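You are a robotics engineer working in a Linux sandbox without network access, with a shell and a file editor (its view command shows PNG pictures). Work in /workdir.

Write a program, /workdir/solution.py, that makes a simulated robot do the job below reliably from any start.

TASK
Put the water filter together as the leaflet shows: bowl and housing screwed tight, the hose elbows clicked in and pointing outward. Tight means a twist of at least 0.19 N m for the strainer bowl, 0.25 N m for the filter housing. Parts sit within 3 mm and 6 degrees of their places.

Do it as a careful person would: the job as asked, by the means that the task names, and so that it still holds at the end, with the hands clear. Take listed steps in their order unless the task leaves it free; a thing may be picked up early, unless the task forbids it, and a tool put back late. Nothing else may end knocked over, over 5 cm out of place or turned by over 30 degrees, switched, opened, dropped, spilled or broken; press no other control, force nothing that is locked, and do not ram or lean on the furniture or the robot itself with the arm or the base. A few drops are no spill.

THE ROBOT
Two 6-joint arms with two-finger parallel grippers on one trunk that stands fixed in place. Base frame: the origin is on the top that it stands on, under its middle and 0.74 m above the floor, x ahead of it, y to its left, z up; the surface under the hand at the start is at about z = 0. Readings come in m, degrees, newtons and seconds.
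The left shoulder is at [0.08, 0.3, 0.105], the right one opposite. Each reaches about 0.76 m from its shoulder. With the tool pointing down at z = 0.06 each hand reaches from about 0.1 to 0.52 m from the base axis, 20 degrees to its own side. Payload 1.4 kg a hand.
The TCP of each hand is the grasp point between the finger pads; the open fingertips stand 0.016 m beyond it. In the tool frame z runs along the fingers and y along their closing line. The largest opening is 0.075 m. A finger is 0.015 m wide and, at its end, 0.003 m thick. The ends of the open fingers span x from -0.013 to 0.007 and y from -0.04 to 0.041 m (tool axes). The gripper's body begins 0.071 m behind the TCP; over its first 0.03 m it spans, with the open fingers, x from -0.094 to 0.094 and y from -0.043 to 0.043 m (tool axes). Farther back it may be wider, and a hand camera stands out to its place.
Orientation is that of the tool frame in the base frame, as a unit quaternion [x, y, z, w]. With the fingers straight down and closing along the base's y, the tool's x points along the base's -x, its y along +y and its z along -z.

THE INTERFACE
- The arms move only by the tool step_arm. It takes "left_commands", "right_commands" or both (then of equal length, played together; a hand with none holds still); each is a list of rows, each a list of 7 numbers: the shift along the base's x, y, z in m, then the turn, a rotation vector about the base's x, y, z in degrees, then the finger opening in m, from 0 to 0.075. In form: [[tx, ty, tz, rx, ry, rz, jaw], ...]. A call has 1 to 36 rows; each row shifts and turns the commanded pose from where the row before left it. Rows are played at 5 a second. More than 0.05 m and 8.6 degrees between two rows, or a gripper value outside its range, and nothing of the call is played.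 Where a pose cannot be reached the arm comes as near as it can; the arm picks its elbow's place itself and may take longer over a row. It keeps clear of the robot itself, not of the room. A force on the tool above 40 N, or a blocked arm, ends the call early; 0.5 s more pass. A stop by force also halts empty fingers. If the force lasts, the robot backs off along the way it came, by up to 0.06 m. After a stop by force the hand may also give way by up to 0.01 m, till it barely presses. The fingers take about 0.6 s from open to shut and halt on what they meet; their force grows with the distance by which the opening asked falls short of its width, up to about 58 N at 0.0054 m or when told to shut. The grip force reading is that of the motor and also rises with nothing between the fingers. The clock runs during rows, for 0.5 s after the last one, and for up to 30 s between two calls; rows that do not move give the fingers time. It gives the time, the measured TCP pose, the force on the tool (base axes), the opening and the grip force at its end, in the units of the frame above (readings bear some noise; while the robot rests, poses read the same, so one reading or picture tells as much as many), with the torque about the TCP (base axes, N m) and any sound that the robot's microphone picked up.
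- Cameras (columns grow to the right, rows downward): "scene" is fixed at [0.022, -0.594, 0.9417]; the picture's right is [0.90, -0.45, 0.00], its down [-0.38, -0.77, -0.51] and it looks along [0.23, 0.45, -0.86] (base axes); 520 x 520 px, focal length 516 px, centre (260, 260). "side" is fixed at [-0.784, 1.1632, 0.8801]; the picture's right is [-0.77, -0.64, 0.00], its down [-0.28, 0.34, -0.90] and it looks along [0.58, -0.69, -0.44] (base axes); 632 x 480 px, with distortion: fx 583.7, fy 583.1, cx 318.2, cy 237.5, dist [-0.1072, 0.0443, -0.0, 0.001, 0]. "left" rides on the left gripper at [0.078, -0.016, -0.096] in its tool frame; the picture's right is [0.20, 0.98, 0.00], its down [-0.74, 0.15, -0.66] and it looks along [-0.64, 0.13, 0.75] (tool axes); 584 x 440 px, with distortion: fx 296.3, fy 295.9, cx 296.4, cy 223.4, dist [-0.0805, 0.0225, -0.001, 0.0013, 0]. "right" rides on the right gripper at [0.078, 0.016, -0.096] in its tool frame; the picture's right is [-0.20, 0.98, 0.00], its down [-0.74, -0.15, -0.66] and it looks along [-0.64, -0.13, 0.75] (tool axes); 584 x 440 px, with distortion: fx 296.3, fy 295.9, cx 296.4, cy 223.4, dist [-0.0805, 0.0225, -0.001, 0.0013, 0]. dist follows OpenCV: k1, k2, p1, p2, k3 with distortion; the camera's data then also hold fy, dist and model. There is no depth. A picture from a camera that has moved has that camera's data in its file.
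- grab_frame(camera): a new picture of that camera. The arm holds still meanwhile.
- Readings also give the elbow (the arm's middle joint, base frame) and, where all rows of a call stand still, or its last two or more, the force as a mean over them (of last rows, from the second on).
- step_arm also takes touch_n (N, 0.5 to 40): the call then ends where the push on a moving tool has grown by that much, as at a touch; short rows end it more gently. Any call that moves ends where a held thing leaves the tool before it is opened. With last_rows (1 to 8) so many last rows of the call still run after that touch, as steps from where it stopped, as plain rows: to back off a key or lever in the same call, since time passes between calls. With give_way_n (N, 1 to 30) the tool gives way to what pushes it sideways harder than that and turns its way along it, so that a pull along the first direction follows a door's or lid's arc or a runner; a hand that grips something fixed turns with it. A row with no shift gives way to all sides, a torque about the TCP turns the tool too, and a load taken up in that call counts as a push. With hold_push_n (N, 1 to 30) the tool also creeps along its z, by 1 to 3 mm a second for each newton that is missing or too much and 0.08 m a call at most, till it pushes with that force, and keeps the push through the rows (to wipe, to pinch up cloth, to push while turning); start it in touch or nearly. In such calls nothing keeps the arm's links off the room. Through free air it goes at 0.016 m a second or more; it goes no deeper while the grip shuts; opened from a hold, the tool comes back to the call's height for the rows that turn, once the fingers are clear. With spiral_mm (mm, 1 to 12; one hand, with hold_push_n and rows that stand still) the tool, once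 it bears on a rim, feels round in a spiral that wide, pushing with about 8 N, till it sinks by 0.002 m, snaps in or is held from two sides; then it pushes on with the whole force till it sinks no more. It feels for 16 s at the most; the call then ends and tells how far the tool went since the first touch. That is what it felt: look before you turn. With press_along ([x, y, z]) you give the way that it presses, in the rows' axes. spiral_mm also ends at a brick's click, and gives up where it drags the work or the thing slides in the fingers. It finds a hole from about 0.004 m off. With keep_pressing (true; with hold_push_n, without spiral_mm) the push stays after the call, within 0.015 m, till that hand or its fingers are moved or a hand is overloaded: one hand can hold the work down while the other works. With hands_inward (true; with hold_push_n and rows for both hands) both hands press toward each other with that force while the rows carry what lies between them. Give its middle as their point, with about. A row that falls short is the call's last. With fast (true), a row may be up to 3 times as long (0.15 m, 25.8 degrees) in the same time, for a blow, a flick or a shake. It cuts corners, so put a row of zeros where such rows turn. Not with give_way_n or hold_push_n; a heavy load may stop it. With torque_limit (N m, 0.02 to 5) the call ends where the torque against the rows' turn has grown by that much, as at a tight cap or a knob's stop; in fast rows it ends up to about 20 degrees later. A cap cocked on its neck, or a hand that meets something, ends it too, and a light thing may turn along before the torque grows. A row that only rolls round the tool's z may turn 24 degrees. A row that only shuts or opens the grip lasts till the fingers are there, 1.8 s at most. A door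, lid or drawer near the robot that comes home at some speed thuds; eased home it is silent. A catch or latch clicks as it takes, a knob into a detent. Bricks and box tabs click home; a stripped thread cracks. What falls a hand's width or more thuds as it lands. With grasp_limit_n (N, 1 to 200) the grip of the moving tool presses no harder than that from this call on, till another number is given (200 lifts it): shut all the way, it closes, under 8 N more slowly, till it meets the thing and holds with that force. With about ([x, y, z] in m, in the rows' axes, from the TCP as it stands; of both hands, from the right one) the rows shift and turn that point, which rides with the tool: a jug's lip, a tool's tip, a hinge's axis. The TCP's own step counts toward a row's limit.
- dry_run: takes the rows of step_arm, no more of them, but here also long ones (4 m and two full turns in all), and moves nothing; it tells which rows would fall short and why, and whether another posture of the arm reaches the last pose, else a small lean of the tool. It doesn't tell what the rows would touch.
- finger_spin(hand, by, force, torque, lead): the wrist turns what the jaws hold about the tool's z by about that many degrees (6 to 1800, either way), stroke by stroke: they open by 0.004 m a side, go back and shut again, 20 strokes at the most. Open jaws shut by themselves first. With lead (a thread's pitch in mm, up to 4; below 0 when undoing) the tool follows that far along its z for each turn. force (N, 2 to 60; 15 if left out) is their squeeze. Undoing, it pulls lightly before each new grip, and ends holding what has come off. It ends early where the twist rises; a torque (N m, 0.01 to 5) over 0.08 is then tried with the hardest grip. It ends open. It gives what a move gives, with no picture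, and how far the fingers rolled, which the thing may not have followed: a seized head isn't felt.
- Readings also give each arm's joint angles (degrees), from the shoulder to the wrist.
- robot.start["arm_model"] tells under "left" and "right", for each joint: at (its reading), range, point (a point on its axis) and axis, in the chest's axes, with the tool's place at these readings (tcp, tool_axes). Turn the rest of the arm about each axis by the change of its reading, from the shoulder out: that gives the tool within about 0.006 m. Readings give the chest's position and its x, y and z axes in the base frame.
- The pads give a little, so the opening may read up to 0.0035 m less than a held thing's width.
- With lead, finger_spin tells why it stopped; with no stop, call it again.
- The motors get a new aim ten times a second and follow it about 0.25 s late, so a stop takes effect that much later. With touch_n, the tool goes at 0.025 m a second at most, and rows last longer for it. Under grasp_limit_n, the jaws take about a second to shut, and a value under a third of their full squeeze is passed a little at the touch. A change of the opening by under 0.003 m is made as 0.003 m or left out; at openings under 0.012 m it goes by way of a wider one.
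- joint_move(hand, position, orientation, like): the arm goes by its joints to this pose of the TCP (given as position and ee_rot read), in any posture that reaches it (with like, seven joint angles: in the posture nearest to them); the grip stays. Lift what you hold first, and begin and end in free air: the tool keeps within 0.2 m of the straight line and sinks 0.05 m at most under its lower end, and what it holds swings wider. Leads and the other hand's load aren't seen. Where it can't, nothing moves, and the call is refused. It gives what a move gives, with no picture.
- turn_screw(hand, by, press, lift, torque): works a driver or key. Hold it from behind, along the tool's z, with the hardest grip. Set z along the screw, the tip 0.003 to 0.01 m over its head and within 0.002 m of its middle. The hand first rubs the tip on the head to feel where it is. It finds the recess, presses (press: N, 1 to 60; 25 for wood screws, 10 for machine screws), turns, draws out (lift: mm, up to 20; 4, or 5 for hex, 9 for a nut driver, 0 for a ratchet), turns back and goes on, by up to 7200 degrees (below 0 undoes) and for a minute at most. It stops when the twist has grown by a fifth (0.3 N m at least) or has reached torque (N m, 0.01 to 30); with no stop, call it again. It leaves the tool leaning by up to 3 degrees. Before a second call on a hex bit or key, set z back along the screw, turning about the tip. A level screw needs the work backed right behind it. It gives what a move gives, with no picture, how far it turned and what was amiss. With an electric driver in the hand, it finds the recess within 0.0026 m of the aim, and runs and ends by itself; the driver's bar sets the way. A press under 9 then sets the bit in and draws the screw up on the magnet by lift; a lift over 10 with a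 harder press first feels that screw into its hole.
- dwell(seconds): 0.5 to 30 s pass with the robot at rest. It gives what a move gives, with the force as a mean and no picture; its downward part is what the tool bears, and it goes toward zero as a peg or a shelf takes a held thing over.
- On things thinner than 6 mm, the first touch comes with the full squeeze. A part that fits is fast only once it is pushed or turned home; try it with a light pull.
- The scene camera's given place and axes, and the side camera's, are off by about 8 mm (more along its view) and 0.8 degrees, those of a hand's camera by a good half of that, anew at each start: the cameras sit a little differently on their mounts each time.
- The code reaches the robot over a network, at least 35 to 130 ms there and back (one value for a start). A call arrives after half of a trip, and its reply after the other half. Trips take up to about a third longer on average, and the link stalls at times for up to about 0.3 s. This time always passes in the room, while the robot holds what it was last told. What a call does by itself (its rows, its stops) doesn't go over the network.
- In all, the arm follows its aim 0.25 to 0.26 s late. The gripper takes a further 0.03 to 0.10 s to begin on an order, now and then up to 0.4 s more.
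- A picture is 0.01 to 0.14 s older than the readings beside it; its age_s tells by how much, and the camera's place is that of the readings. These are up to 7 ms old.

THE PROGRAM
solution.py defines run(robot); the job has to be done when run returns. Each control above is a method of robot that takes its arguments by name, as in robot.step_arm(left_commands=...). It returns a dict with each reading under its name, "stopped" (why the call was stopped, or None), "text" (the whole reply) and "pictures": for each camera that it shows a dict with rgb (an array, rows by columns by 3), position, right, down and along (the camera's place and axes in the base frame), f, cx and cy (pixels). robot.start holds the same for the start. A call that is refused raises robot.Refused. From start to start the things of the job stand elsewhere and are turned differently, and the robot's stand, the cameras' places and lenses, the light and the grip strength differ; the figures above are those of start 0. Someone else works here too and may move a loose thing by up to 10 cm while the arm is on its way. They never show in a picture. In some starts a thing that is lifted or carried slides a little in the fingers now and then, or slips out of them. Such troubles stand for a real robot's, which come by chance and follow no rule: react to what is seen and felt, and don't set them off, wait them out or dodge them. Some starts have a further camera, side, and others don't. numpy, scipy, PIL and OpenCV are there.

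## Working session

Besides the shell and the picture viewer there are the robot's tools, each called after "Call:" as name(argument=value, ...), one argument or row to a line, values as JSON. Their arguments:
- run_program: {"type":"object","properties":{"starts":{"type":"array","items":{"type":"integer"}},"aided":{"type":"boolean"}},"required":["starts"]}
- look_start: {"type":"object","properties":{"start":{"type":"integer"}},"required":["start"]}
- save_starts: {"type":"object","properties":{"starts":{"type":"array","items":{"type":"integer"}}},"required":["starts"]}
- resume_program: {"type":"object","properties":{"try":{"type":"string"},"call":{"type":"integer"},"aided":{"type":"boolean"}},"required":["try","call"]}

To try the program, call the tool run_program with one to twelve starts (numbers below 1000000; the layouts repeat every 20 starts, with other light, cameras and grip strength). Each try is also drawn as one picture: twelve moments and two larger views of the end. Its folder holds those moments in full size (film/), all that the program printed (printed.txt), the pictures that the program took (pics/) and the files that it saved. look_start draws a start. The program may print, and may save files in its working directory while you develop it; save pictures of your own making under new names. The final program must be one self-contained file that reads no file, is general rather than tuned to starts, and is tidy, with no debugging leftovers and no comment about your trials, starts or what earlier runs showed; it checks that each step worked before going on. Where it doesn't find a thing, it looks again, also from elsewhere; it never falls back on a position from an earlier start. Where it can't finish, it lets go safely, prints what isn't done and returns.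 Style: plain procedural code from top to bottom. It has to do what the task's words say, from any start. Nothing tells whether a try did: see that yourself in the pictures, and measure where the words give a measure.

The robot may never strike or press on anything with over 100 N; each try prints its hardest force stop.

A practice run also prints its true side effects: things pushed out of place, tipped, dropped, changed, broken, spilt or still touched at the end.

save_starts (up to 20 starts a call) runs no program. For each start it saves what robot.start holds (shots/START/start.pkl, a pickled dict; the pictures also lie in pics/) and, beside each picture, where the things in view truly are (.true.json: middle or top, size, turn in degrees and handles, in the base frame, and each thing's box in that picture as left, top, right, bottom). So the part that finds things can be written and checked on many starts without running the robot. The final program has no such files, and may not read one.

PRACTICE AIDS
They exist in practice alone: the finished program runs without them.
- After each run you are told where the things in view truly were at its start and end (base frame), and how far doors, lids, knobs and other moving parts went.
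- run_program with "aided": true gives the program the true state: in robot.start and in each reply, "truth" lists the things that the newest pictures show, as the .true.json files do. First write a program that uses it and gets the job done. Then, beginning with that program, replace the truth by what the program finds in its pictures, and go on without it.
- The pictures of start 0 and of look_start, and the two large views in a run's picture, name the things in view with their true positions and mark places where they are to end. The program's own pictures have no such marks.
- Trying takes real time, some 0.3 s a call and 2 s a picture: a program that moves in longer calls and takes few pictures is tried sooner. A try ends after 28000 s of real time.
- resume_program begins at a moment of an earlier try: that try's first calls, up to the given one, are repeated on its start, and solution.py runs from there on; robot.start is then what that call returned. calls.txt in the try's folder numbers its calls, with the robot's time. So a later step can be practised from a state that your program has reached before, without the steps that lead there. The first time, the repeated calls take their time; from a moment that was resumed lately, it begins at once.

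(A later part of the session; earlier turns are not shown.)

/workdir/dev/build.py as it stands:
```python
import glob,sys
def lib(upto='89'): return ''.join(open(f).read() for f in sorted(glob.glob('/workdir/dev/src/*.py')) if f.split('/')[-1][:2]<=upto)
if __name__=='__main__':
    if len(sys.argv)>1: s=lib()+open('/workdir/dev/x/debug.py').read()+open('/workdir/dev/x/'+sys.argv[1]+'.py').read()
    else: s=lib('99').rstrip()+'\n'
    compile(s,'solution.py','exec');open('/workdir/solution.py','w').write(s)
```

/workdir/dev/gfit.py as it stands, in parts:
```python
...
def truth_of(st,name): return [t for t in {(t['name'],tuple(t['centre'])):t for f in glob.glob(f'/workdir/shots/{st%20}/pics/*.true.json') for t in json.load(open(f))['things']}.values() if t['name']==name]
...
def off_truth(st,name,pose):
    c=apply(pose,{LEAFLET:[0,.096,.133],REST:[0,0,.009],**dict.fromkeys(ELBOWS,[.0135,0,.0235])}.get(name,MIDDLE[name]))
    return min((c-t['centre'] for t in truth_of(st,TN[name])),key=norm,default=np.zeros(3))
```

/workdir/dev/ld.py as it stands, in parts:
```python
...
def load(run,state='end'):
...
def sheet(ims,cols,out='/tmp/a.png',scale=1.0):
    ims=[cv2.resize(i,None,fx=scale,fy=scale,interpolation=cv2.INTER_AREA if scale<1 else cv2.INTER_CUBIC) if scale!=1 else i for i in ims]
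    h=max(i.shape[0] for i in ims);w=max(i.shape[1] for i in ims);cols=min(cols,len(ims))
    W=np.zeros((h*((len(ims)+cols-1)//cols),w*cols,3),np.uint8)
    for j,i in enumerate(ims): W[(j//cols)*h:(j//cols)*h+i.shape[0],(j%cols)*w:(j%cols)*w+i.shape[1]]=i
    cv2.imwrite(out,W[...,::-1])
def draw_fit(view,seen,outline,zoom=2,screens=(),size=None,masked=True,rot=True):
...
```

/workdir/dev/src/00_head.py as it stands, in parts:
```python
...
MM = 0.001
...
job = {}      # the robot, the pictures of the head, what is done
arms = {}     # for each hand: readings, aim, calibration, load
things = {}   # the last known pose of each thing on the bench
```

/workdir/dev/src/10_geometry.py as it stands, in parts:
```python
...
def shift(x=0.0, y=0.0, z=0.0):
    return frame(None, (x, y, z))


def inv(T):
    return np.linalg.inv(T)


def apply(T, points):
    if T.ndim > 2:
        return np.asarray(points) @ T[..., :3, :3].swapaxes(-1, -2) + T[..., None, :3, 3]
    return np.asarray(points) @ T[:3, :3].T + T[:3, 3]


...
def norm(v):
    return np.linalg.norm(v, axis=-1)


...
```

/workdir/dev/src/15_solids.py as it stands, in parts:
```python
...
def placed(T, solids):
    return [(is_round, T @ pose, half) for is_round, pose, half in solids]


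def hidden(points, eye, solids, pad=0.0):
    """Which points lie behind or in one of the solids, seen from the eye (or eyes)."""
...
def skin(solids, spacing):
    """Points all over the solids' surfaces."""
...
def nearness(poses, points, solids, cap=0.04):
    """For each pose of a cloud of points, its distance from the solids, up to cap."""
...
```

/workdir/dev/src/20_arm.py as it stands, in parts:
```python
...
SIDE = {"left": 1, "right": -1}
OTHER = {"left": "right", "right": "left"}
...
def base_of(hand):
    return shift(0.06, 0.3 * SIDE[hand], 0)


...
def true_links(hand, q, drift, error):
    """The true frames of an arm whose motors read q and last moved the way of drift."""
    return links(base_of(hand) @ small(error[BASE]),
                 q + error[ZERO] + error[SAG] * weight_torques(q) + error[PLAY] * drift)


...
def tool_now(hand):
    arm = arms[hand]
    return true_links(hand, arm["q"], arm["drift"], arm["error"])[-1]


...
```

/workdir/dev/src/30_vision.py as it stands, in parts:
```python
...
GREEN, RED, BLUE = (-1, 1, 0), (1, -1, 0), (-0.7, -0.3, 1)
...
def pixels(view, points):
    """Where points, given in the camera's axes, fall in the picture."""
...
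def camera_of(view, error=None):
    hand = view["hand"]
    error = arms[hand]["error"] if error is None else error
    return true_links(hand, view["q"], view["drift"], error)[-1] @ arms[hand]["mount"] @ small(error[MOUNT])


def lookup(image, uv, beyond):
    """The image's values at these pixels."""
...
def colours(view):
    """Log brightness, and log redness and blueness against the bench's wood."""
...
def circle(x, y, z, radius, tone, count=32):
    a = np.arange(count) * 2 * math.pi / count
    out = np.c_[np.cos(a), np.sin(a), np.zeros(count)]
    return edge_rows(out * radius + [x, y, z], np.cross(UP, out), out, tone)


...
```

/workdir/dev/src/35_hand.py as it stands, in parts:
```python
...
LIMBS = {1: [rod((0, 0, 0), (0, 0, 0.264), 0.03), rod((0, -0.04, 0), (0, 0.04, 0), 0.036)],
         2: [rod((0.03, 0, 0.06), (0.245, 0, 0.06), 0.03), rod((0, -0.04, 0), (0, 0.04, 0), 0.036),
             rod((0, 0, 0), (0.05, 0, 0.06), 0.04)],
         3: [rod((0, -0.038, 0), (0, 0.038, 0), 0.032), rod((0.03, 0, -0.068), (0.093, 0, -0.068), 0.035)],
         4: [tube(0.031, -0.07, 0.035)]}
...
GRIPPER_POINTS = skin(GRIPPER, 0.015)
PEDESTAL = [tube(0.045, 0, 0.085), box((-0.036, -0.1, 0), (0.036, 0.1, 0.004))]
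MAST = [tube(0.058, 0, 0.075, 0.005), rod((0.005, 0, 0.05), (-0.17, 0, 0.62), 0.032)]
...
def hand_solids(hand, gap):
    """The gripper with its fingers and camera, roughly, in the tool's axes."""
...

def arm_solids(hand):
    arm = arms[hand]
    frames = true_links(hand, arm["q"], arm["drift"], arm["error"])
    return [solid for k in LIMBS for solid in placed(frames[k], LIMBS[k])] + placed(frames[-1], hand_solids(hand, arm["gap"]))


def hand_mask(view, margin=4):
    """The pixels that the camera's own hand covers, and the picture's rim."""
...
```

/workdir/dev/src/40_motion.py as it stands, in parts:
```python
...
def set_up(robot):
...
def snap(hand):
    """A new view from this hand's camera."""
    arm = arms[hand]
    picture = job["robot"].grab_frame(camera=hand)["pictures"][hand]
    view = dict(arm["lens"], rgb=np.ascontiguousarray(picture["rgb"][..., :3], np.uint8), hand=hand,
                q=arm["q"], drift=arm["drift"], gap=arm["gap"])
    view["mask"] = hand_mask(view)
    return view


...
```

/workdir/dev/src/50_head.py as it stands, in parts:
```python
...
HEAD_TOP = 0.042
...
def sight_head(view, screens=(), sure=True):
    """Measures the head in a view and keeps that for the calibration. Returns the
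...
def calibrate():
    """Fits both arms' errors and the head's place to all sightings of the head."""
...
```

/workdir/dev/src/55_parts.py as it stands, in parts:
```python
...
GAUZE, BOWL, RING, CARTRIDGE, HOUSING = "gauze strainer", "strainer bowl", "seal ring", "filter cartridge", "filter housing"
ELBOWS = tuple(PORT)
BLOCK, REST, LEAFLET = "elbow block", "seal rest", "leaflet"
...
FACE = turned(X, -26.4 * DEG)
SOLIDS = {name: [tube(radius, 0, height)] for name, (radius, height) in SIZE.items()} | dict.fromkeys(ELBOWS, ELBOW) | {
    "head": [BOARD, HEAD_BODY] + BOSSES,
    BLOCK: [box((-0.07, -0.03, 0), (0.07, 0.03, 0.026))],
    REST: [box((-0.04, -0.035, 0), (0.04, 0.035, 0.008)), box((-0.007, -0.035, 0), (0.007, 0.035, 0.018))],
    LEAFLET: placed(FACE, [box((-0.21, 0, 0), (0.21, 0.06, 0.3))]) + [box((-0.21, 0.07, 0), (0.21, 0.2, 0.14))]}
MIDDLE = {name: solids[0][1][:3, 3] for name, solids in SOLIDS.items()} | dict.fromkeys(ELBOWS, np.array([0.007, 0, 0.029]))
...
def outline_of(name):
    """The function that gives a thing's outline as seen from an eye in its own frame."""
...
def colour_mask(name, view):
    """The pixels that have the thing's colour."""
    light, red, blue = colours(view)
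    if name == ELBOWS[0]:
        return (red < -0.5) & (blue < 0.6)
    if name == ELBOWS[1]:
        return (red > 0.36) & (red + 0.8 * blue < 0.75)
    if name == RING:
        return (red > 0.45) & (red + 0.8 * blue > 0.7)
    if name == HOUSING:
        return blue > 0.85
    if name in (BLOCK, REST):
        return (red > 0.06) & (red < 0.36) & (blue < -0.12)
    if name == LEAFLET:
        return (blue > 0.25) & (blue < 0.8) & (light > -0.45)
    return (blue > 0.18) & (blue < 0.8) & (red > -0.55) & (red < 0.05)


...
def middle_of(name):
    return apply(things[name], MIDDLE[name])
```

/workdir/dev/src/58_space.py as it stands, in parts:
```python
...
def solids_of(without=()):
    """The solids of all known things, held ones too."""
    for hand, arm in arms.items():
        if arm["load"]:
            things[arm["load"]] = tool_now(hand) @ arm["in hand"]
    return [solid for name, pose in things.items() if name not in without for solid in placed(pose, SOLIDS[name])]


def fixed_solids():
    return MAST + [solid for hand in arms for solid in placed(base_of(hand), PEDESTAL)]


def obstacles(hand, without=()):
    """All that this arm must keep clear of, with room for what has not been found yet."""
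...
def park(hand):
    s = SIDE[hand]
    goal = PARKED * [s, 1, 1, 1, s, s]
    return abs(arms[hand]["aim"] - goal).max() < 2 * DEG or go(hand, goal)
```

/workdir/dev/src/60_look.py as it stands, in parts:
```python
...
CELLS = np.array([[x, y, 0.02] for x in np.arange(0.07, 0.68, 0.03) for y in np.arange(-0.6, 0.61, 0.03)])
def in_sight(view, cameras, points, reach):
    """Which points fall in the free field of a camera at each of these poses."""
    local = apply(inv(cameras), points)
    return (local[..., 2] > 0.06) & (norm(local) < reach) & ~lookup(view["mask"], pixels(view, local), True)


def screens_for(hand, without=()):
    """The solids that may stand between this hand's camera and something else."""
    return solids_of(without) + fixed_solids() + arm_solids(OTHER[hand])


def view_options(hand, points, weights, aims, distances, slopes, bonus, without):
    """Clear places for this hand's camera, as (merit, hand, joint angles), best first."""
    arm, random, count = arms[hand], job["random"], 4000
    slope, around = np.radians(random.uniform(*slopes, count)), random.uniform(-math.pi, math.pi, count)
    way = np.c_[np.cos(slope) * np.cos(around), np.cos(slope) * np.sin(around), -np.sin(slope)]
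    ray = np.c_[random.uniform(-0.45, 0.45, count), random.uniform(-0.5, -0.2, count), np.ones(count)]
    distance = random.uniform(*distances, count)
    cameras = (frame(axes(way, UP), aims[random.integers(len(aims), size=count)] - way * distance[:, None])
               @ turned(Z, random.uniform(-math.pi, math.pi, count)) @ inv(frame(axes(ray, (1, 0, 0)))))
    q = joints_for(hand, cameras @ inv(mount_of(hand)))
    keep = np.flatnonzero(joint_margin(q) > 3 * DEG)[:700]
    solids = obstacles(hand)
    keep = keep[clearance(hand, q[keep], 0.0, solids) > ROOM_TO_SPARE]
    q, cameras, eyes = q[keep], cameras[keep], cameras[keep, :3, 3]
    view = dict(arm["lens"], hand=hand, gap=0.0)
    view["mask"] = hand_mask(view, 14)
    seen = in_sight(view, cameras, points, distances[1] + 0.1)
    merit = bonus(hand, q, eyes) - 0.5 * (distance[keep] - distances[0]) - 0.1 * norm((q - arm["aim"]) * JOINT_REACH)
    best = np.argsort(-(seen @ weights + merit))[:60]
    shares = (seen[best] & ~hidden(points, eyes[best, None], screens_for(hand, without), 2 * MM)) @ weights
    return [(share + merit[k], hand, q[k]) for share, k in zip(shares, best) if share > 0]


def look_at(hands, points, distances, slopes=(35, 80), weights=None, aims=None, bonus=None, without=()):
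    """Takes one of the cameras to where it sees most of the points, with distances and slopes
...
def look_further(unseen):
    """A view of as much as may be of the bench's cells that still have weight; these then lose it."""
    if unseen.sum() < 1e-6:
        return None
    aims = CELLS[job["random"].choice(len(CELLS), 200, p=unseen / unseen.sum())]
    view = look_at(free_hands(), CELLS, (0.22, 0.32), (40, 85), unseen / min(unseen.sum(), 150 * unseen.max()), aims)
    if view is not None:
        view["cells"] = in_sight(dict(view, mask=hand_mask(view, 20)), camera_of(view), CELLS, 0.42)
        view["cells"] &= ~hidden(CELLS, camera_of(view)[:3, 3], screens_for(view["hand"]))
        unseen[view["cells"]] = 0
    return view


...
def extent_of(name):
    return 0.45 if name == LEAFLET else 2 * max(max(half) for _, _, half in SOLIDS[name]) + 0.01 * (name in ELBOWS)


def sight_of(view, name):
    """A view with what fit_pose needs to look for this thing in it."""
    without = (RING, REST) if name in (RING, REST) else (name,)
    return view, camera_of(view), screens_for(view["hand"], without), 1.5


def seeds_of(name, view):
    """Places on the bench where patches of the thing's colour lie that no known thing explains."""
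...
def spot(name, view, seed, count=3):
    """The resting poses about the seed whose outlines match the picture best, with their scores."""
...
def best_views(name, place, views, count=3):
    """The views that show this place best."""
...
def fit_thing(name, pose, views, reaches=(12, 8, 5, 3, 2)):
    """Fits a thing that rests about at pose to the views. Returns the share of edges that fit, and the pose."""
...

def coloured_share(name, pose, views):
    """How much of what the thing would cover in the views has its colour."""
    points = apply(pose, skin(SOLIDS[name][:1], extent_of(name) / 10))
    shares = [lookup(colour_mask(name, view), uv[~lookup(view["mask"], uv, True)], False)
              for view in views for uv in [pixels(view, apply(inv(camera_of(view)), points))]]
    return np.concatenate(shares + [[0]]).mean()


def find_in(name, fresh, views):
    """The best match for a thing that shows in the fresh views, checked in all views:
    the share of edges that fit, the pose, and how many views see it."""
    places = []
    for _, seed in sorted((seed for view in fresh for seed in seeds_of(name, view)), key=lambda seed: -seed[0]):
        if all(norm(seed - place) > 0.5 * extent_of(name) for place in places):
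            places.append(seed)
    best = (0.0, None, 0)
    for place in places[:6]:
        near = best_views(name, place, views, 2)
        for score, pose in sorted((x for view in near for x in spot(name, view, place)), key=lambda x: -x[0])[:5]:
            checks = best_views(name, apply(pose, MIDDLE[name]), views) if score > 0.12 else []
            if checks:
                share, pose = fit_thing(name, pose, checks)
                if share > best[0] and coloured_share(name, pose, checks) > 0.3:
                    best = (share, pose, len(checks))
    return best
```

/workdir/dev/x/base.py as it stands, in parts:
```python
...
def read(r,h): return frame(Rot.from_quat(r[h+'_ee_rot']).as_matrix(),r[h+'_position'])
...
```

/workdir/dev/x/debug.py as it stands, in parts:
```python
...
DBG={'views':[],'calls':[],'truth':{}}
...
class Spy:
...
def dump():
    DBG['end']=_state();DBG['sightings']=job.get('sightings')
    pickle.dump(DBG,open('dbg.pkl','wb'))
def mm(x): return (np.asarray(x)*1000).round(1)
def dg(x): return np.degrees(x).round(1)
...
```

View /workdir/start0/pics/000_scene.png

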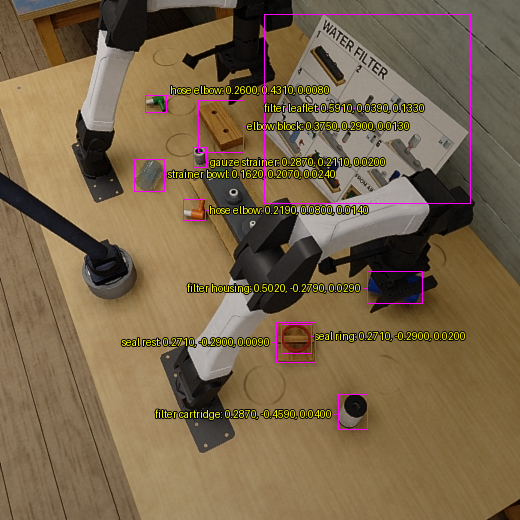

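```bash
cd /workdir/dev; python3 - <<'E'
import re
def sub(f,a,b):
    s=open(f).read(); assert s.count(a)==1,(f,a,s.count(a)); open(f,'w').write(s.replace(a,b))
sub('src/35_hand.py','''def arm_solids(hand):
    arm = arms[hand]
    frames = true_links(hand, arm["q"], arm["drift"], arm["error"])
    return [solid for k in LIMBS for solid in placed(frames[k], LIMBS[k])] + placed(frames[-1], hand_solids(hand, arm["gap"]))
''','''def limb_solids(hand):
    arm = arms[hand]
    frames = true_links(hand, arm["q"], arm["drift"], arm["error"])
    return [solid for k in LIMBS for solid in placed(frames[k], LIMBS[k])]


def arm_solids(hand):
    return limb_solids(hand) + placed(tool_now(hand), hand_solids(hand, arms[hand]["gap"]))


def fixed_solids():
    return MAST + [solid for hand in arms for solid in placed(base_of(hand), PEDESTAL)]
''')
sub('src/58_space.py','''def fixed_solids():
    return MAST + [solid for hand in arms for solid in placed(base_of(hand), PEDESTAL)]


''','')
sub('src/40_motion.py','''q=arm["q"], drift=arm["drift"], gap=arm["gap"])
''','''q=arm["q"], drift=arm["drift"], gap=arm["gap"],
                robot=fixed_solids() + limb_solids(hand) + arm_solids(OTHER[hand]))
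''')
sub('src/55_parts.py','''        return (red > 0.36) & (red + 0.8 * blue < 0.75)
    if name == RING:
        return (red > 0.45) & (red + 0.8 * blue > 0.7)''','''        return (red > 0.22) & (blue < -0.22) & (red + blue < 0.35)
    if name == RING:
        return (red > 0.5) & (red + blue > 0.35)''')
s=open('src/60_look.py').read()
s=s.replace('''def screens_for(hand, without=()):
    """The solids that may stand between this hand's camera and something else."""
    return solids_of(without) + fixed_solids() + arm_solids(OTHER[hand])
''','''def screens_in(view, without=()):
    """The solids that may hide something in a view."""
    return solids_of(without) + view["robot"]
''')
s=s.replace('screens_for(hand, without), 2 * MM','solids_of(without) + fixed_solids() + arm_solids(OTHER[hand]), 2 * MM')
s=s.replace('screens_for(view["hand"]))','screens_in(view))').replace('screens_for(view["hand"], ','screens_in(view, ')
a=s.index('def coloured_share')
s=s[:a]+'''def coloured_share(name, pose, views):
    """How much of what the thing would cover in the views has its colour."""
    points = circle(0, 0, 0.004, 0.026, RED)[:, :3] if name == RING else skin(SOLIDS[name][:1], extent_of(name) / 10)
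    shares = [lookup(colour_mask(name, view), uv[~lookup(view["mask"], uv, True)], False)
              for view in views for uv in [pixels(view, apply(inv(camera_of(view)) @ pose, points))]]
    return np.concatenate(shares + [[0]]).mean()


def centred_on_paper(pose, views):
    """The leaflet's pose, slid along its lower edge to where the views show its paper."""
    along = np.arange(-0.5, 0.501, 0.005)
    points = apply(pose @ FACE, along[:, None] * [1, 0, 0] + [0, 0, 0.012])
    votes = np.zeros(len(along))
    for view in views:
        camera = camera_of(view)
        seen = in_sight(view, camera, points, 0.55) & ~hidden(points, camera[:3, 3], screens_in(view, (LEAFLET,)), 5 * MM)
        uv = pixels(view, apply(inv(camera), points))
        votes += seen * (1.0 * lookup(colour_mask(LEAFLET, view), uv, False) - (lookup(colours(view)[2], uv, 1) < 0.15))
    width = 2 * SOLIDS[LEAFLET][0][2][0]
    return pose @ shift(along[np.argmax(np.convolve(np.sign(votes), np.ones(round(width / 0.005)), "same"))])


def is_plausible(name, pose, views):
    """Whether a fitted thing rests on something, is free of the others and has its colour."""
    points = apply(pose, skin(SOLIDS[name], extent_of(name) / 6))
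    others = solids_of((name, RING, REST)) + fixed_solids()
    return (-0.008 < points[:, 2].min() < (0.062 if name == RING else 0.02) and coloured_share(name, pose, views) > 0.3
            and (name == LEAFLET or nearness(shift()[None], points, others)[0] > -0.007))


def find_in(name, fresh, views):
    """The best match for a thing that shows in the fresh views, checked in all views:
    the share of edges that fit, the pose, and how many views see it."""
    places = [middle_of(RING)] if name == REST and RING in things else []
    for _, seed in sorted((seed for view in fresh for seed in seeds_of(name, view)), key=lambda seed: -seed[0]):
        if all(norm(seed - place) > 0.5 * extent_of(name) for place in places) and name != REST:
            places.append(seed)
    guesses = [guess for place in places[:16] for view in best_views(name, place, views, 2) for guess in spot(name, view, place)]
    best = (0.0, None, 0)
    for score, pose in sorted(guesses, key=lambda guess: -guess[0])[:10]:
        checks = best_views(name, apply(pose, MIDDLE[name]), views) if score > 0.12 else []
        if checks:
            share, pose = fit_thing(name, pose, checks)
            if name == LEAFLET:
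                share, pose = fit_thing(name, centred_on_paper(pose, views), best_views(name, pose[:3, 3], views, 5))
            if share > best[0] and is_plausible(name, pose, checks):
                best = (share, pose, len(checks))
    return best
'''
open('src/60_look.py','w').write(s)
E
cat > src/65_survey.py <<'E'
# ---------------------------------------------------------------- getting to know the bench

SIGHTINGS_PER_ARM = 12
SURE = {BOWL: 0.62, LEAFLET: 0.5, REST: 0.55, BLOCK: 0.6}


class Unfinished(Exception):
    """A step that can't be done."""


def require(condition, trouble):
    if not condition:
        raise Unfinished(trouble)


def is_sure(name, share):
    return share > SURE.get(name, 0.76)


def weights_about(place, radius):
    return np.exp(-norm((CELLS - place)[:, :2] / radius) ** 2) + 1e-3


def note_head(view, sure=True):
    """Improves the calibration if the view shows the head."""
    seen = sight_head(view, screens_in(view, ("head",)), sure)
    if seen is not None:
        calibrate()
    return seen


def find_head(views):
    for _ in range(3):
        unseen = weights_about([0.3, 0, 0], 0.25)
        for _ in range(8):
            view = look_further(unseen)
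            if view is not None:
                views.append(view)
                if note_head(view, sure=False) is not None:
                    return
    raise Unfinished("the filter head was not found")


def learn_arm(hand, views):
    """Looks at the head from many postures, so that the calibration can tell the arm's errors."""
    def postures():
        return np.array([s["q"] for s in job["sightings"] if s["hand"] == hand]).reshape(-1, 6)

    def unlike(hand, q, eyes):
        return 0.8 * norm((q[:, None] - np.vstack([postures(), tried])) * [1.2, 1, 1, 1, 1, 0.6]).min(1)

    tried = [arms[hand]["aim"]]
    for _ in range(2 * SIGHTINGS_PER_ARM):
        points = apply(things["head"], [[x, y, HEAD_TOP] for x in np.linspace(-0.14, 0.14, 8) for y in (-0.03, 0.03)])
        view = look_at([hand], points, (0.18, 0.3), (38, 89), bonus=unlike if len(postures()) else None, without=("head",))
        if view is not None:
            views.append(view)
            tried.append(view["q"])
            note_head(view, sure=len(postures()) > 5)
        if len(postures()) >= SIGHTINGS_PER_ARM:
            break
    require(len(postures()) > SIGHTINGS_PER_ARM / 2, f"the {hand} camera gets no good view of the filter head")
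    park(hand)


def cover(unseen, views, count):
    """Adds views until the cells that have weight have been seen. Returns the new ones."""
    fresh = []
    while len(fresh) < count and (unseen > 0).sum() > 0.02 * len(CELLS):
        view = look_further(unseen)
        if view is None or view["gain"] < 4:
            break
        fresh.append(view)
    views += fresh
    return fresh


def survey():
    """Calibrates both arms and finds all things on the bench."""
    views = []
    for hand in arms:
        park(hand)
    find_head(views)
    for hand in sorted(arms, key=lambda hand: hand != views[-1]["hand"]):
        learn_arm(hand, views)
    wanted = [LEAFLET, HOUSING, RING, REST, BLOCK, *ELBOWS, CARTRIDGE, GAUZE, BOWL]
    for attempt in range(4):
        cover(np.ones(len(CELLS)), views, 14)
        for name in list(wanted):
            share, pose, count = find_in(name, views, views)
            if is_sure(name, share) and (count > 1 or attempt > 1):
                things[name] = pose
                wanted.remove(name)
        if not wanted:
            break
    for hand in arms:
        park(hand)
    job["unknown"] = 0.0 if LEAFLET in things else job["unknown"]


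E
python3 - <<'E'
s=open('/workdir/dev/src/60_look.py').read()
a='''        view["cells"] = in_sight(dict(view, mask=hand_mask(view, 20)), camera_of(view), CELLS, 0.42)
        view["cells"] &= ~hidden(CELLS, camera_of(view)[:3, 3], screens_in(view))
        unseen[view["cells"]] = 0
'''
b='''        seen = in_sight(dict(view, mask=hand_mask(view, 20)), camera_of(view), CELLS, 0.42)
        seen &= ~hidden(CELLS, camera_of(view)[:3, 3], screens_in(view))
        view["gain"] = np.count_nonzero(unseen[seen])
        unseen[seen] = 0
'''
assert a in s
open('/workdir/dev/src/60_look.py','w').write(s.replace(a,b)+'\n\n')
E
cat > x/e6.py <<'E'
TN={GAUZE:GAUZE,BOWL:BOWL,RING:RING,CARTRIDGE:CARTRIDGE,HOUSING:HOUSING,ELBOWS[0]:'hose elbow',ELBOWS[1]:'hose elbow',BLOCK:BLOCK,REST:REST,LEAFLET:'filter leaflet'}
_find_in=find_in
def find_in(name,fresh,views):
    t=time.process_time();r=_find_in(name,fresh,views);print(f'{name[-7:]} {r[0]:.2f}/{r[2]} {time.process_time()-t:.0f}s',end=' | ');return r
def run(robot):
  try:
    set_up(Spy(robot));t=time.process_time()
    survey()
    print('\nviews',len(DBG['views']),'sightings',len(job['sightings']),'cpu',round(time.process_time()-t))
  except Exception: traceback.print_exc(file=__import__('sys').stdout)
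  finally: dump()
E
python3 build.py e6
```

```text
(no output)
```

Call:
run_program(
  starts=[1,3],
)

```text
start 1: the program ran to its end; ended at 583 s after 168 calls; force stops 0; side effects: none; picture: runs/009_start1/film.png
truly, at the start (base frame, m): gauze strainer middle [0.453, 0.143, 0.02], turned -48.0 degrees; seal ring middle [0.232, -0.177, 0.02], turned 81.0 degrees; filter cartridge middle [0.44, 0.035, 0.04], turned 135.0 degrees; strainer bowl middle [0.332, 0.453, 0.024], turned -121.0 degrees; filter housing middle [0.439, -0.262, 0.029], turned -119.0 degrees; hose elbow middle [0.232, 0.034, 0.008], turned 174.0 degrees; hose elbow middle [0.261, 0.267, 0.008], turned 7.0 degrees; elbow block middle [0.425, 0.29, 0.013], turned -90.0 degrees; seal rest middle [0.232, -0.177, 0.009], turned -99.0 degrees; filter leaflet middle [0.662, 0.006, 0.133], turned -94.0 degrees
truly, at the end (base frame, m): gauze strainer middle [0.453, 0.143, 0.02], turned -48.0 degrees; seal ring middle [0.232, -0.177, 0.02], turned 81.0 degrees; filter cartridge middle [0.44, 0.035, 0.04], turned 135.0 degrees; strainer bowl middle [0.332, 0.453, 0.024], turned -121.0 degrees; filter housing middle [0.439, -0.262, 0.029], turned -119.0 degrees; hose elbow middle [0.232, 0.034, 0.008], turned 174.0 degrees; hose elbow middle [0.261, 0.267, 0.008], turned 7.0 degrees; seal rest middle [0.232, -0.177, 0.009], turned -99.0 degrees; elbow block middle [0.425, 0.29, 0.013], turned -90.0 degrees
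leaflet 0.00/0 5s | housing 0.96/3 1s | al ring 0.95/3 0s | al rest 0.88/3 1s | w block 0.99/3 2s | n elbow 0.97/3 8s | e elbow 0.92/3 8s | rtridge 0.95/3 3s | trainer 0.47/3 3s | er bowl 0.73/3 3s | leaflet 0.00/0 6s | trainer 0.47/3 4s | leaflet 0.00/0 7s | trainer 0.41/3 4s | leaflet 0.00/0 8s | trainer 0.39/3 5s | 
views 75 sightings 24 cpu 110

start 3: the program ran to its end; ended at 615 s after 178 calls; force stops 0; side effects: none; picture: runs/009_start3/film.png
truly, at the start (base frame, m): gauze strainer middle [0.463, 0.234, 0.02], turned -60.0 degrees; seal ring middle [0.373, -0.103, 0.02], turned 96.0 degrees; filter cartridge middle [0.224, 0.185, 0.04], turned 17.0 degrees; strainer bowl middle [0.246, 0.448, 0.024], turned 141.0 degrees; filter housing middle [0.491, -0.201, 0.029], turned 3.0 degrees; hose elbow middle [0.464, 0.355, 0.008], turned 112.0 degrees; hose elbow middle [0.15, 0.452, 0.008], turned -165.0 degrees; elbow block middle [0.425, 0.49, 0.013], turned -90.0 degrees; seal rest middle [0.373, -0.103, 0.009], turned -84.0 degrees; filter leaflet middle [0.653, 0.294, 0.133], turned -86.0 degrees
truly, at the end (base frame, m): gauze strainer middle [0.463, 0.234, 0.02], turned -60.0 degrees; seal ring middle [0.373, -0.103, 0.02], turned 96.0 degrees; filter cartridge middle [0.224, 0.185, 0.04], turned 17.0 degrees; strainer bowl middle [0.246, 0.448, 0.024], turned 141.0 degrees; filter housing middle [0.491, -0.201, 0.029], turned 3.0 degrees; hose elbow middle [0.464, 0.355, 0.008], turned 112.0 degrees; hose elbow middle [0.15, 0.452, 0.008], turned -165.0 degrees; elbow block middle [0.425, 0.49, 0.013], turned -90.0 degrees; seal rest middle [0.373, -0.103, 0.009], turned -84.0 degrees; filter leaflet middle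 [0.653, 0.294, 0.133], turned -86.0 degrees
leaflet 0.00/0 4s | housing 0.93/3 1s | al ring 0.97/3 1s | al rest 0.83/3 1s | w block 0.95/3 3s | n elbow 0.95/3 6s | e elbow 0.83/3 8s | rtridge 0.73/3 4s | trainer 0.40/3 3s | er bowl 0.63/3 3s | leaflet 0.00/0 5s | rtridge 0.33/3 4s | trainer 0.46/3 4s | leaflet 0.00/0 6s | rtridge 0.32/3 5s | trainer 0.50/3 4s | leaflet 0.00/0 7s | rtridge 0.34/3 5s | trainer 0.57/3 5s | 
views 79 sightings 24 cpu 127
```

```bash
cd /workdir/dev; python3 - <<'E'
s=open('src/60_look.py').read()
a='''    return (-0.008 < points[:, 2].min() < (0.062 if name == RING else 0.02) and coloured_share(name, pose, views) > 0.3
            and (name == LEAFLET or nearness(shift()[None], points, others)[0] > -0.007))
'''
b='''    return coloured_share(name, pose, views) > 0.3 and (name == LEAFLET or (
        -0.008 < points[:, 2].min() < (0.062 if name == RING else 0.02) and nearness(shift()[None], points, others)[0] > -0.007))
'''
assert a in s
open('src/60_look.py','w').write(s.replace(a,b))
E
cat > t10.py <<'E'
exec(open('/workdir/dev/gfit.py').read())
import time,re
for run in sys.argv[1:]:
    st=int(run.split('start')[1]);D,V=load(run);L=[]
    for n in list(things):
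        if n!='head': del things[n]
    V=V[:int(os.environ.get('N',999))]
    for name in (LEAFLET,HOUSING,RING,REST,BLOCK)+ELBOWS+(CARTRIDGE,GAUZE,BOWL):
        t=time.time();sh,pose,n=find_in(name,V,V)
        if pose is not None and is_sure(name,sh): things[name]=pose
        L.append(f"{name[-7:]} {sh:.2f}/{n} {np.rint(off_truth(st,name,pose)*1000).astype(int) if pose is not None else None} {time.time()-t:.0f}s")
    print(st,len(V),' | '.join(L))
E
N=38 python3 t10.py 009_start1 009_start3; python3 - <<'E'
exec(open('/workdir/dev/gfit.py').read())
D,V=load('009_start3')
sheet([v['rgb'][::-1,::-1] for v in V[:42]],7,scale=0.4)
E
```

```text
1 38 leaflet 0.98/3 [  3 -17   1] 5s | housing 0.96/3 [ -8 -10  -1] 1s | al ring 0.95/3 [-6 -5 -1] 0s | al rest 0.89/3 [-6 -4  0] 1s | w block 0.99/3 [  9 -10   0] 3s | n elbow 0.97/3 [ 0 -4 -1] 4s | e elbow 0.92/3 [ 7 -5 -1] 8s | rtridge 0.92/3 [  1 -10  -1] 4s | trainer 0.90/3 [  5 -11  -1] 3s | er bowl 0.73/3 [-256 -681    0] 3s
3 38 leaflet 1.00/3 [-13  11   0] 4s | housing 0.92/3 [-11   7  -3] 0s | al ring 0.97/3 [-11   6  -1] 0s | al rest 0.83/3 [-11   6   0] 1s | w block 0.95/3 [-19   8   0] 3s | n elbow 0.95/3 [-17   9   0] 3s | e elbow 0.83/3 [-21   4  -2] 8s | rtridge 0.72/3 [-13   5  -2] 4s | trainer 0.94/3 [-15   7   0] 4s | er bowl 0.71/3 [-19   6   0] 3s
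```

View /tmp/a.png

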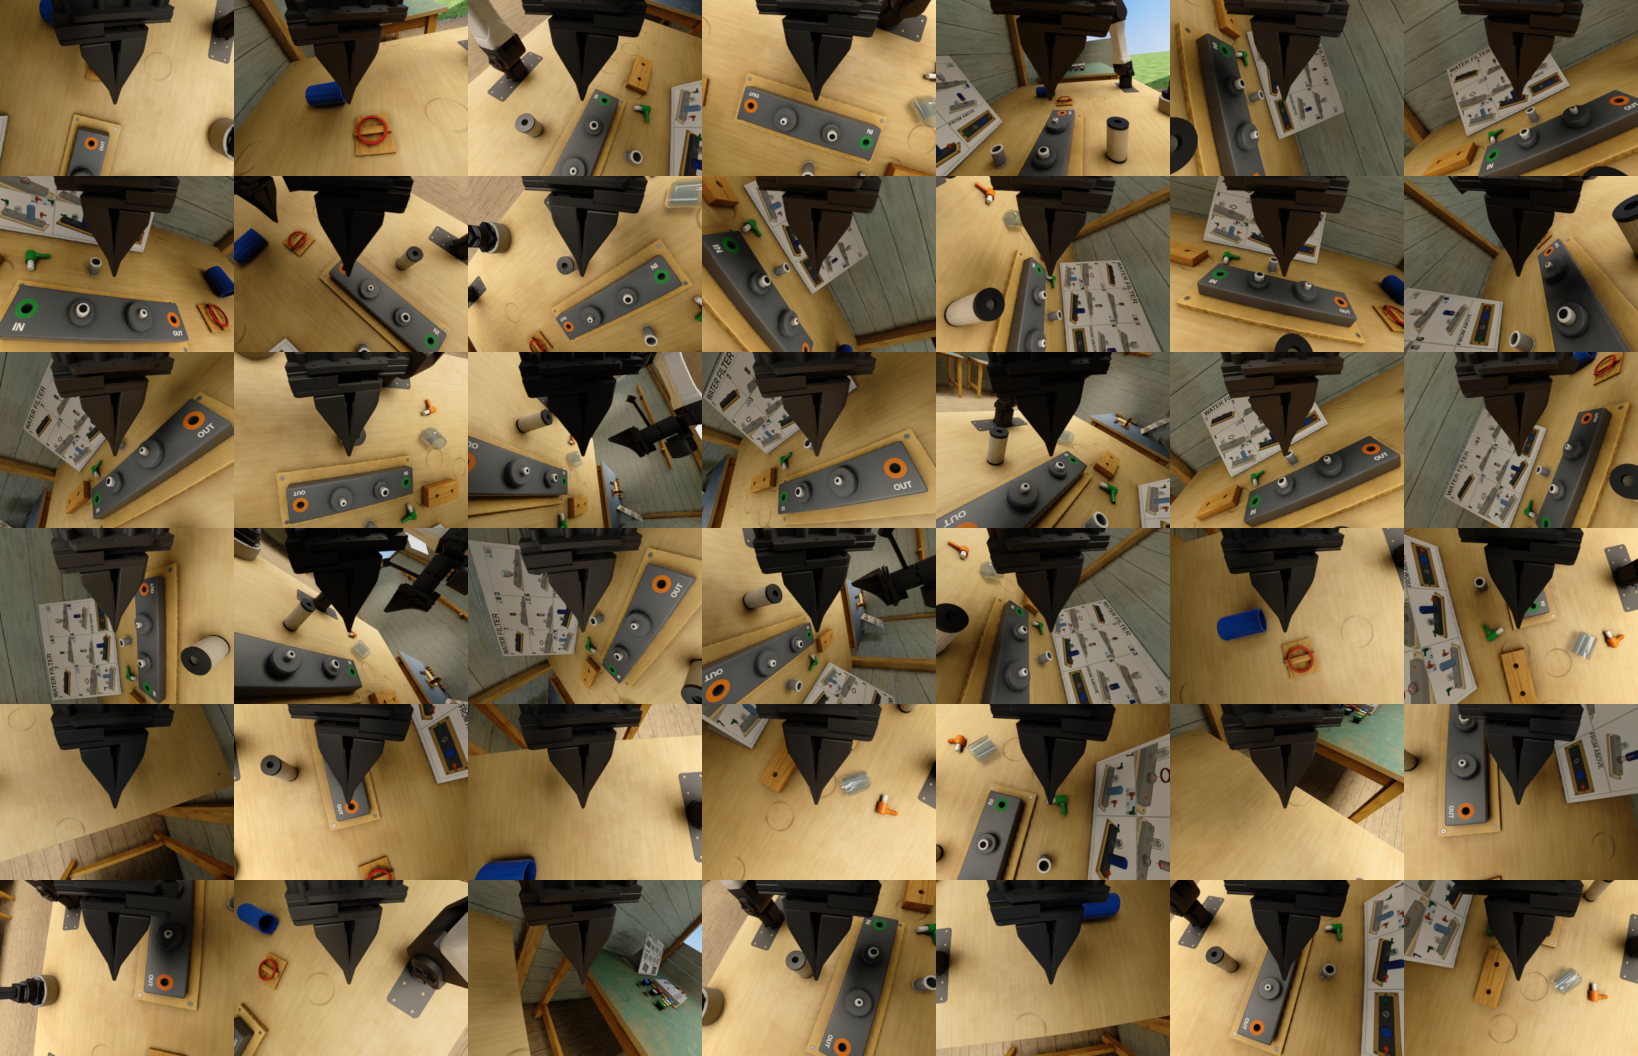

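```bash
cd /workdir/dev; ls -la --time-style=full-iso ../runs/009_start1/ ../runs/009_start3 ../solution.py | awk '{print $6,$7,$9}' | head -30; sed -i 's/box((-0.036, -0.1, 0), (0.036, 0.1, 0.004))/box((-0.036, -0.1, -0.02), (0.036, 0.1, 0.012))/' src/35_hand.py
cat > t11.py <<'E'
exec(open('/workdir/dev/gfit.py').read())
ims=[]
for run,name in (('009_start3',CARTRIDGE),('009_start3',BOWL),('009_start1',BOWL)):
    st=int(run.split('start')[1]);D,V=load(run);V=V[:38];things.pop(name,None)
    sh,pose,n=find_in(name,V,V) if 0 else (0,None,0)
    p=np.array(truth_of(st,name)[0]['centre'])+apply(things[RING],MIDDLE[RING])-truth_of(st,RING)[0]['centre']
    vs=best_views(name,p,V,3);g=sorted([x for v in vs for x in spot(name,v,p)],key=lambda x:-x[0])
    sh,pose=fit_thing(name,g[0][1],vs);print(run,name,[round(x[0],2) for x in g],sh)
    for v in best_views(name,apply(pose,MIDDLE[name]),V,4): ims.append(draw_fit(v,inv(camera_of(v))@pose,outline_of(name),3,size=(400,400)))
sheet(ims,4)
E
python3 t11.py
```

```text
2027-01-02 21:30:13.661355142 ../solution.py
  
  
  
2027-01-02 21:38:05.843006738 .
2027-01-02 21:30:35.418985205 ..
1970-01-01 00:00:00.000000000 calls.txt
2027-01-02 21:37:56.711006302 dbg.pkl
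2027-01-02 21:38:05.823006737 film
1970-01-01 00:00:00.000000000 film.png
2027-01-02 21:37:34.483633547 pics
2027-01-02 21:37:56.691006301 printed.txt
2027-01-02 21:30:35.425623973 solution.py
  
  
  
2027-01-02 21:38:36.151008187 .
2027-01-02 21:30:35.418985205 ..
1970-01-01 00:00:00.000000000 calls.txt
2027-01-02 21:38:27.195007759 dbg.pkl
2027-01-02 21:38:36.131008186 film
1970-01-01 00:00:00.000000000 film.png
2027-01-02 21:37:58.464475511 pics
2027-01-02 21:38:27.171007758 printed.txt
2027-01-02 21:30:35.348309208 solution.py
009_start3 filter cartridge [np.float64(0.61), np.float64(0.51), np.float64(0.42), np.float64(0.37), np.float64(0.36), np.float64(0.36), np.float64(0.33), np.float64(0.29), np.float64(0.29)] 0.8318181818181818
009_start3 strainer bowl [np.float64(0.46), np.float64(0.46), np.float64(0.43), np.float64(0.42), np.float64(0.32), np.float64(0.32), np.float64(0.31), np.float64(0.31), np.float64(0.29)] 0.37083333333333335
009_start1 strainer bowl [np.float64(0.51), np.float64(0.41), np.float64(0.39), np.float64(0.32), np.float64(0.29), np.float64(0.27), np.float64(0.25), np.float64(0.22), np.float64(0.18)] 0.7424242424242424
```

View /tmp/a.png

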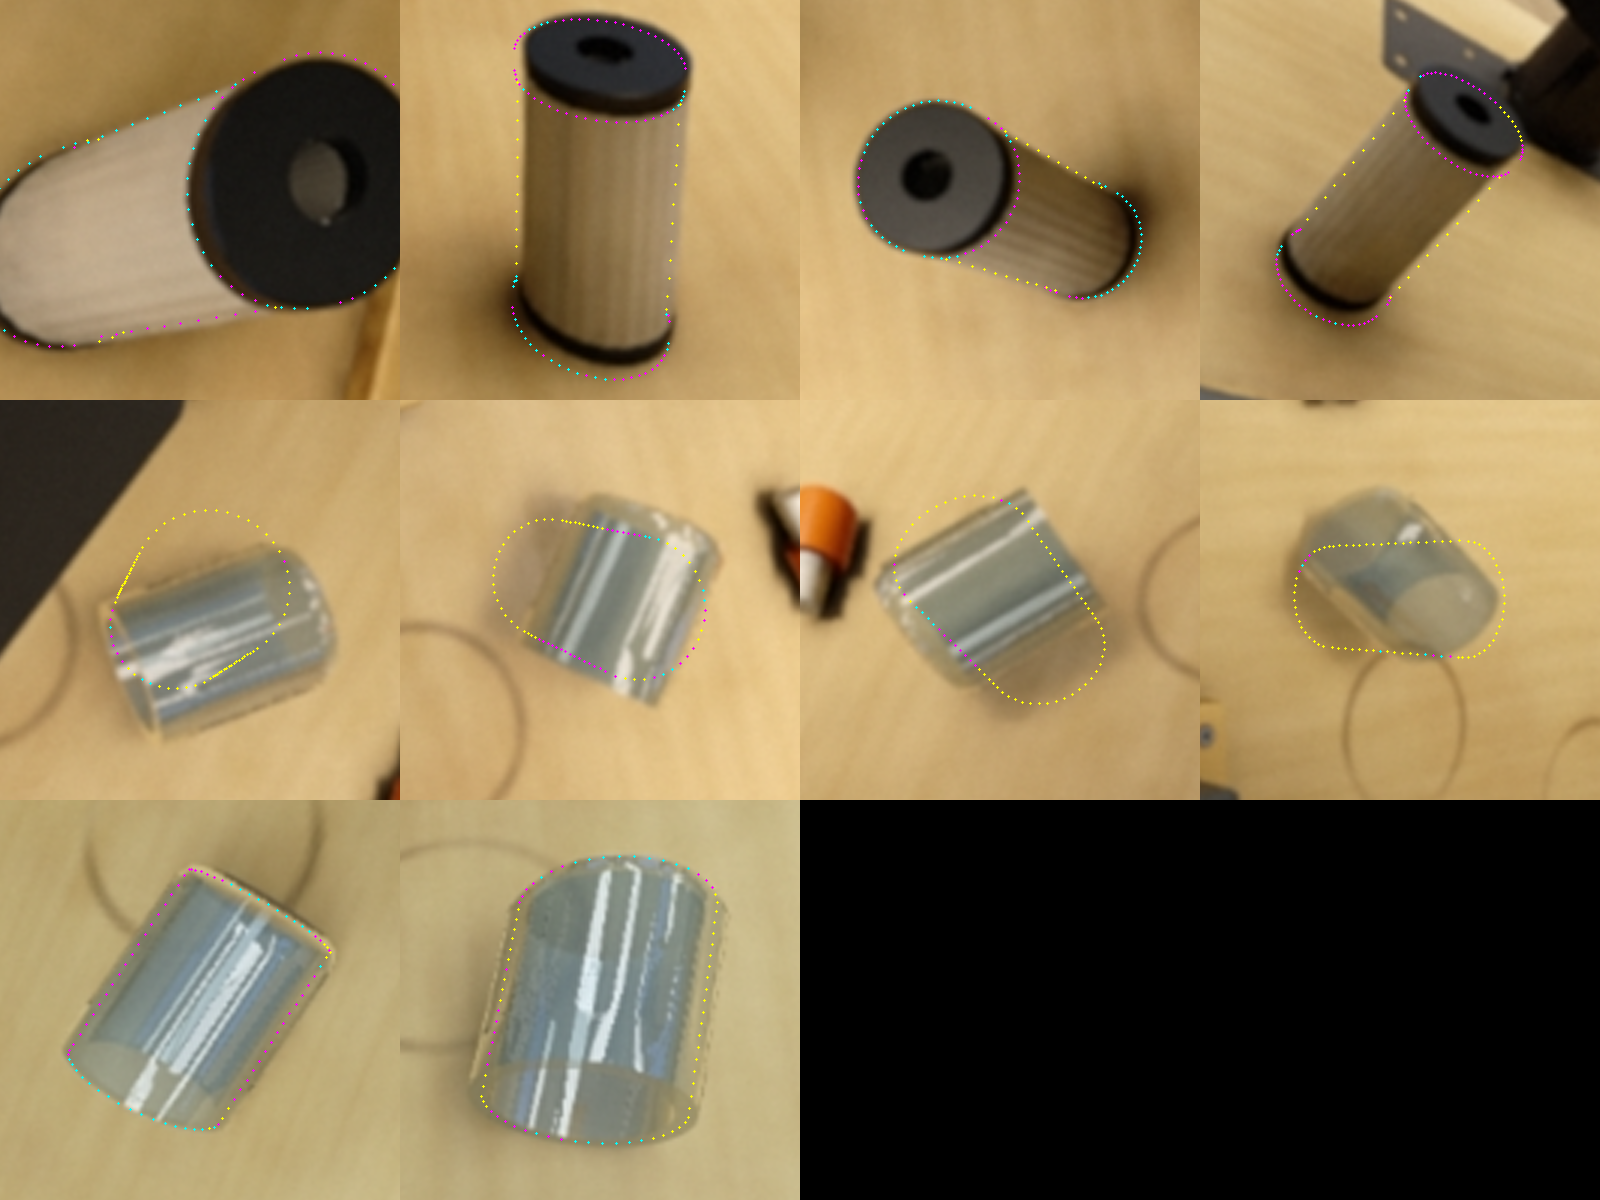

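```bash
cd /workdir/dev; cat > t12.py <<'E'
exec(open('/workdir/dev/gfit.py').read())
for n in set(TN.values()): print(n,{tuple(np.round(t['size'],3)) for st in range(20) for t in truth_of(st,n)} if n!='hose elbow' else '')
for run in ('009_start3','009_start1'):
    D,V=load(run)
    print([(s['hand'][0],round(s['chi']),round(s['share'],2)) for s in D['sightings']])
    print(mm(np.array([s['misfit'][:3] for s in D['sightings']]).std(0)),dg(10*np.array([s['misfit'][3:] for s in D['sightings']]).std(0))/10)
    for h in SIDE: e=arms[h]['error'];print(h,mm(e[:3]),dg(e[3:12]),mm(e[24:27]),dg(e[27:]))
    print([ (c[0],dg(10*(v['state']['arms'][v['hand']]['aim']-v['q']))/10) for v in V[3:12] for c in [D['calls'][v['call']-2]]])
E
python3 t12.py | sed 's/np.float64//g; s/array//g'
```

```text
filter housing {((0.057), (0.057), (0.098))}
elbow block {((0.14), (0.06), (0.026))}
filter leaflet {((0.42), (0.193), (0.265))}
gauze strainer {((0.026), (0.026), (0.04))}
filter cartridge {((0.038), (0.038), (0.08))}
strainer bowl {((0.048), (0.048), (0.058))}
seal rest {((0.08), (0.07), (0.018))}
hose elbow 
seal ring {((0.057), (0.057), (0.004))}
[('l', 1, 0.98), ('l', 7, 0.96), ('l', 12, 0.76), ('l', 4, 0.98), ('l', 4, 0.99), ('l', 3, 0.96), ('l', 3, 0.93), ('l', 4, 0.97), ('l', 7, 0.98), ('l', 11, 0.99), ('l', 3, 0.98), ('l', 2, 0.88), ('r', 3, 0.96), ('r', 2, 0.98), ('r', 5, 0.84), ('r', 9, 0.93), ('r', 6, 0.87), ('r', 3, 1.0), ('r', 1, 0.99), ('r', 8, 0.94), ('r', 30, 0.72), ('r', 5, 0.94), ('r', 2, 0.93), ('r', 6, 0.97)]
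[0.8 0.5 0.7] [0.32 0.18 0.11]
left [ 0.3 -1.6 -4.6] [-0.1 -1.4 -0.   0.   0.5  0.6  2.9  3.  -3. ] [ 0.6 -1.5 -4.2] [-0.3 -0.4 -0.3]
right [ 0.1  1.4 -1.1] [ 0.5 -0.5  0.   0.   1.1 -0.3  2.1  2.8  1.8] [-2.8  2.6 -5. ] [-0.3 -0.2 -0.2]
[('step_arm', ([-0.37, -0.06,  0.04,  0.21,  0.22,  0.49])), ('step_arm', ([ 0.12,  0.03, -0.29,  0.21, -0.26,  0.23])), ('step_arm', ([ 0.32,  0.19,  0.1 , -0.34, -0.51,  0.09])), ('step_arm', ([ 0.03,  0.16, -0.2 ,  0.27,  0.11,  0.14])), ('step_arm', ([ 0.36,  0.05, -0.24,  0.47, -0.26, -0.24])), ('step_arm', ([-0.23, -0.03, -0.09,  0.12,  0.14,  0.02])), ('step_arm', ([-0.22, -0.25,  0.21, -0.69, -0.38,  1.01])), ('step_arm', ([-0.08,  0.18, -0.32,  0.06, -0.12, -0.15])), ('step_arm', ([-0.57,  0.15, -0.02, -0.01,  0.43,  0.38]))]
[('r', 6, 0.98), ('r', 2, 0.98), ('r', 2, 0.98), ('r', 5, 0.87), ('r', 4, 0.88), ('r', 3, 0.9), ('r', 2, 0.97), ('r', 4, 0.96), ('r', 2, 0.99), ('r', 2, 0.95), ('r', 1, 0.98), ('r', 0, 0.98), ('l', 2, 0.95), ('l', 4, 0.99), ('l', 7, 0.94), ('l', 5, 1.0), ('l', 2, 0.99), ('l', 1, 0.98), ('l', 1, 0.92), ('l', 1, 1.0), ('l', 4, 1.0), ('l', 2, 1.0), ('l', 2, 0.99), ('l', 2, 0.91)]
[0.6 0.5 0.5] [0.19 0.11 0.09]
left [-1.6 -0.8 -2. ] [-0.2 -1.4 -0.4 -1.6  0.7  0.  -3.1  0.8 -1.4] [-0.2 -0.3 -4.3] [-0.3 -0.1  0. ]
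right [ 1.2  1.6 -3.2] [-0.2 -1.  -0.2 -0.9  0.4  0.3  2.1 -2.6 -1.5] [ 2.9 -1.6 -7.5] [-0.6  0.2  0.2]
[('step_arm', ([ 0.33, -0.08,  0.22, -0.18, -0.32, -0.26])), ('step_arm', ([0.03, 0.19, 0.17, 0.23, 0.23, 0.12])), ('step_arm', ([-0.04, -0.27,  0.92, -1.34,  0.26, -1.04])), ('step_arm', ([ 0.1 , -0.07, -0.04,  0.21,  0.17,  0.07])), ('step_arm', ([-0.01, -0.13,  0.5 , -0.55,  0.3 , -0.15])), ('step_arm', ([ 0.29,  0.06,  0.39, -0.43, -0.34,  0.03])), ('step_arm', ([ 0.11, -0.15,  0.41, -0.51, -0.1 , -0.18])), ('step_arm', ([-0.21, -0.36,  0.47,  0.21,  0.17,  0.12])), ('step_arm', ([ 0.29, -0.4 ,  0.44, -0.33, -0.43,  0.18]))]
```

```bash
cd /workdir/dev; head -5 ../runs/009_start1/calls.txt | cut -c1-200; tail -2 ../runs/009_start1/calls.txt | cut -c1-200; python3 - <<'E'
exec(open('/workdir/dev/gfit.py').read())
D,V=load('009_start1');print(len(D['calls']));print(D['calls'][5][2]['text'][:1500]);print(D['calls'][5][2].keys())
C=pickle.load(open('cal007.pkl','rb'))
for st in C: print([mm(C[st]['arms'][h]['error'][24:27]) for h in SIDE])
E
```

```text
1 3.2 s step_arm
2 6.4 s step_arm
3 11.6 s step_arm
4 11.7 s grab_frame
5 15.4 s step_arm
167 578.0 s step_arm
168 582.6 s step_arm
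168
taken
dict_keys(['stopped', 'text', 'taken'])
[array([-0.2,  2.5, -1. ]), array([ 4.3, -1.6,  2.1])]
[array([ 2.8, -1.8, -0.5]), array([ 5. , -0.3, -4.6])]
[array([ 0.9, -2.3, -3.4]), array([-2.9,  2.4, -4.6])]
[array([ 0.1,  5.5, -6.1]), array([0.3, 2.7, 1.9])]
[array([ 5.2, -5.2, 10.8]), array([-5.5,  0.4,  8.8])]
```

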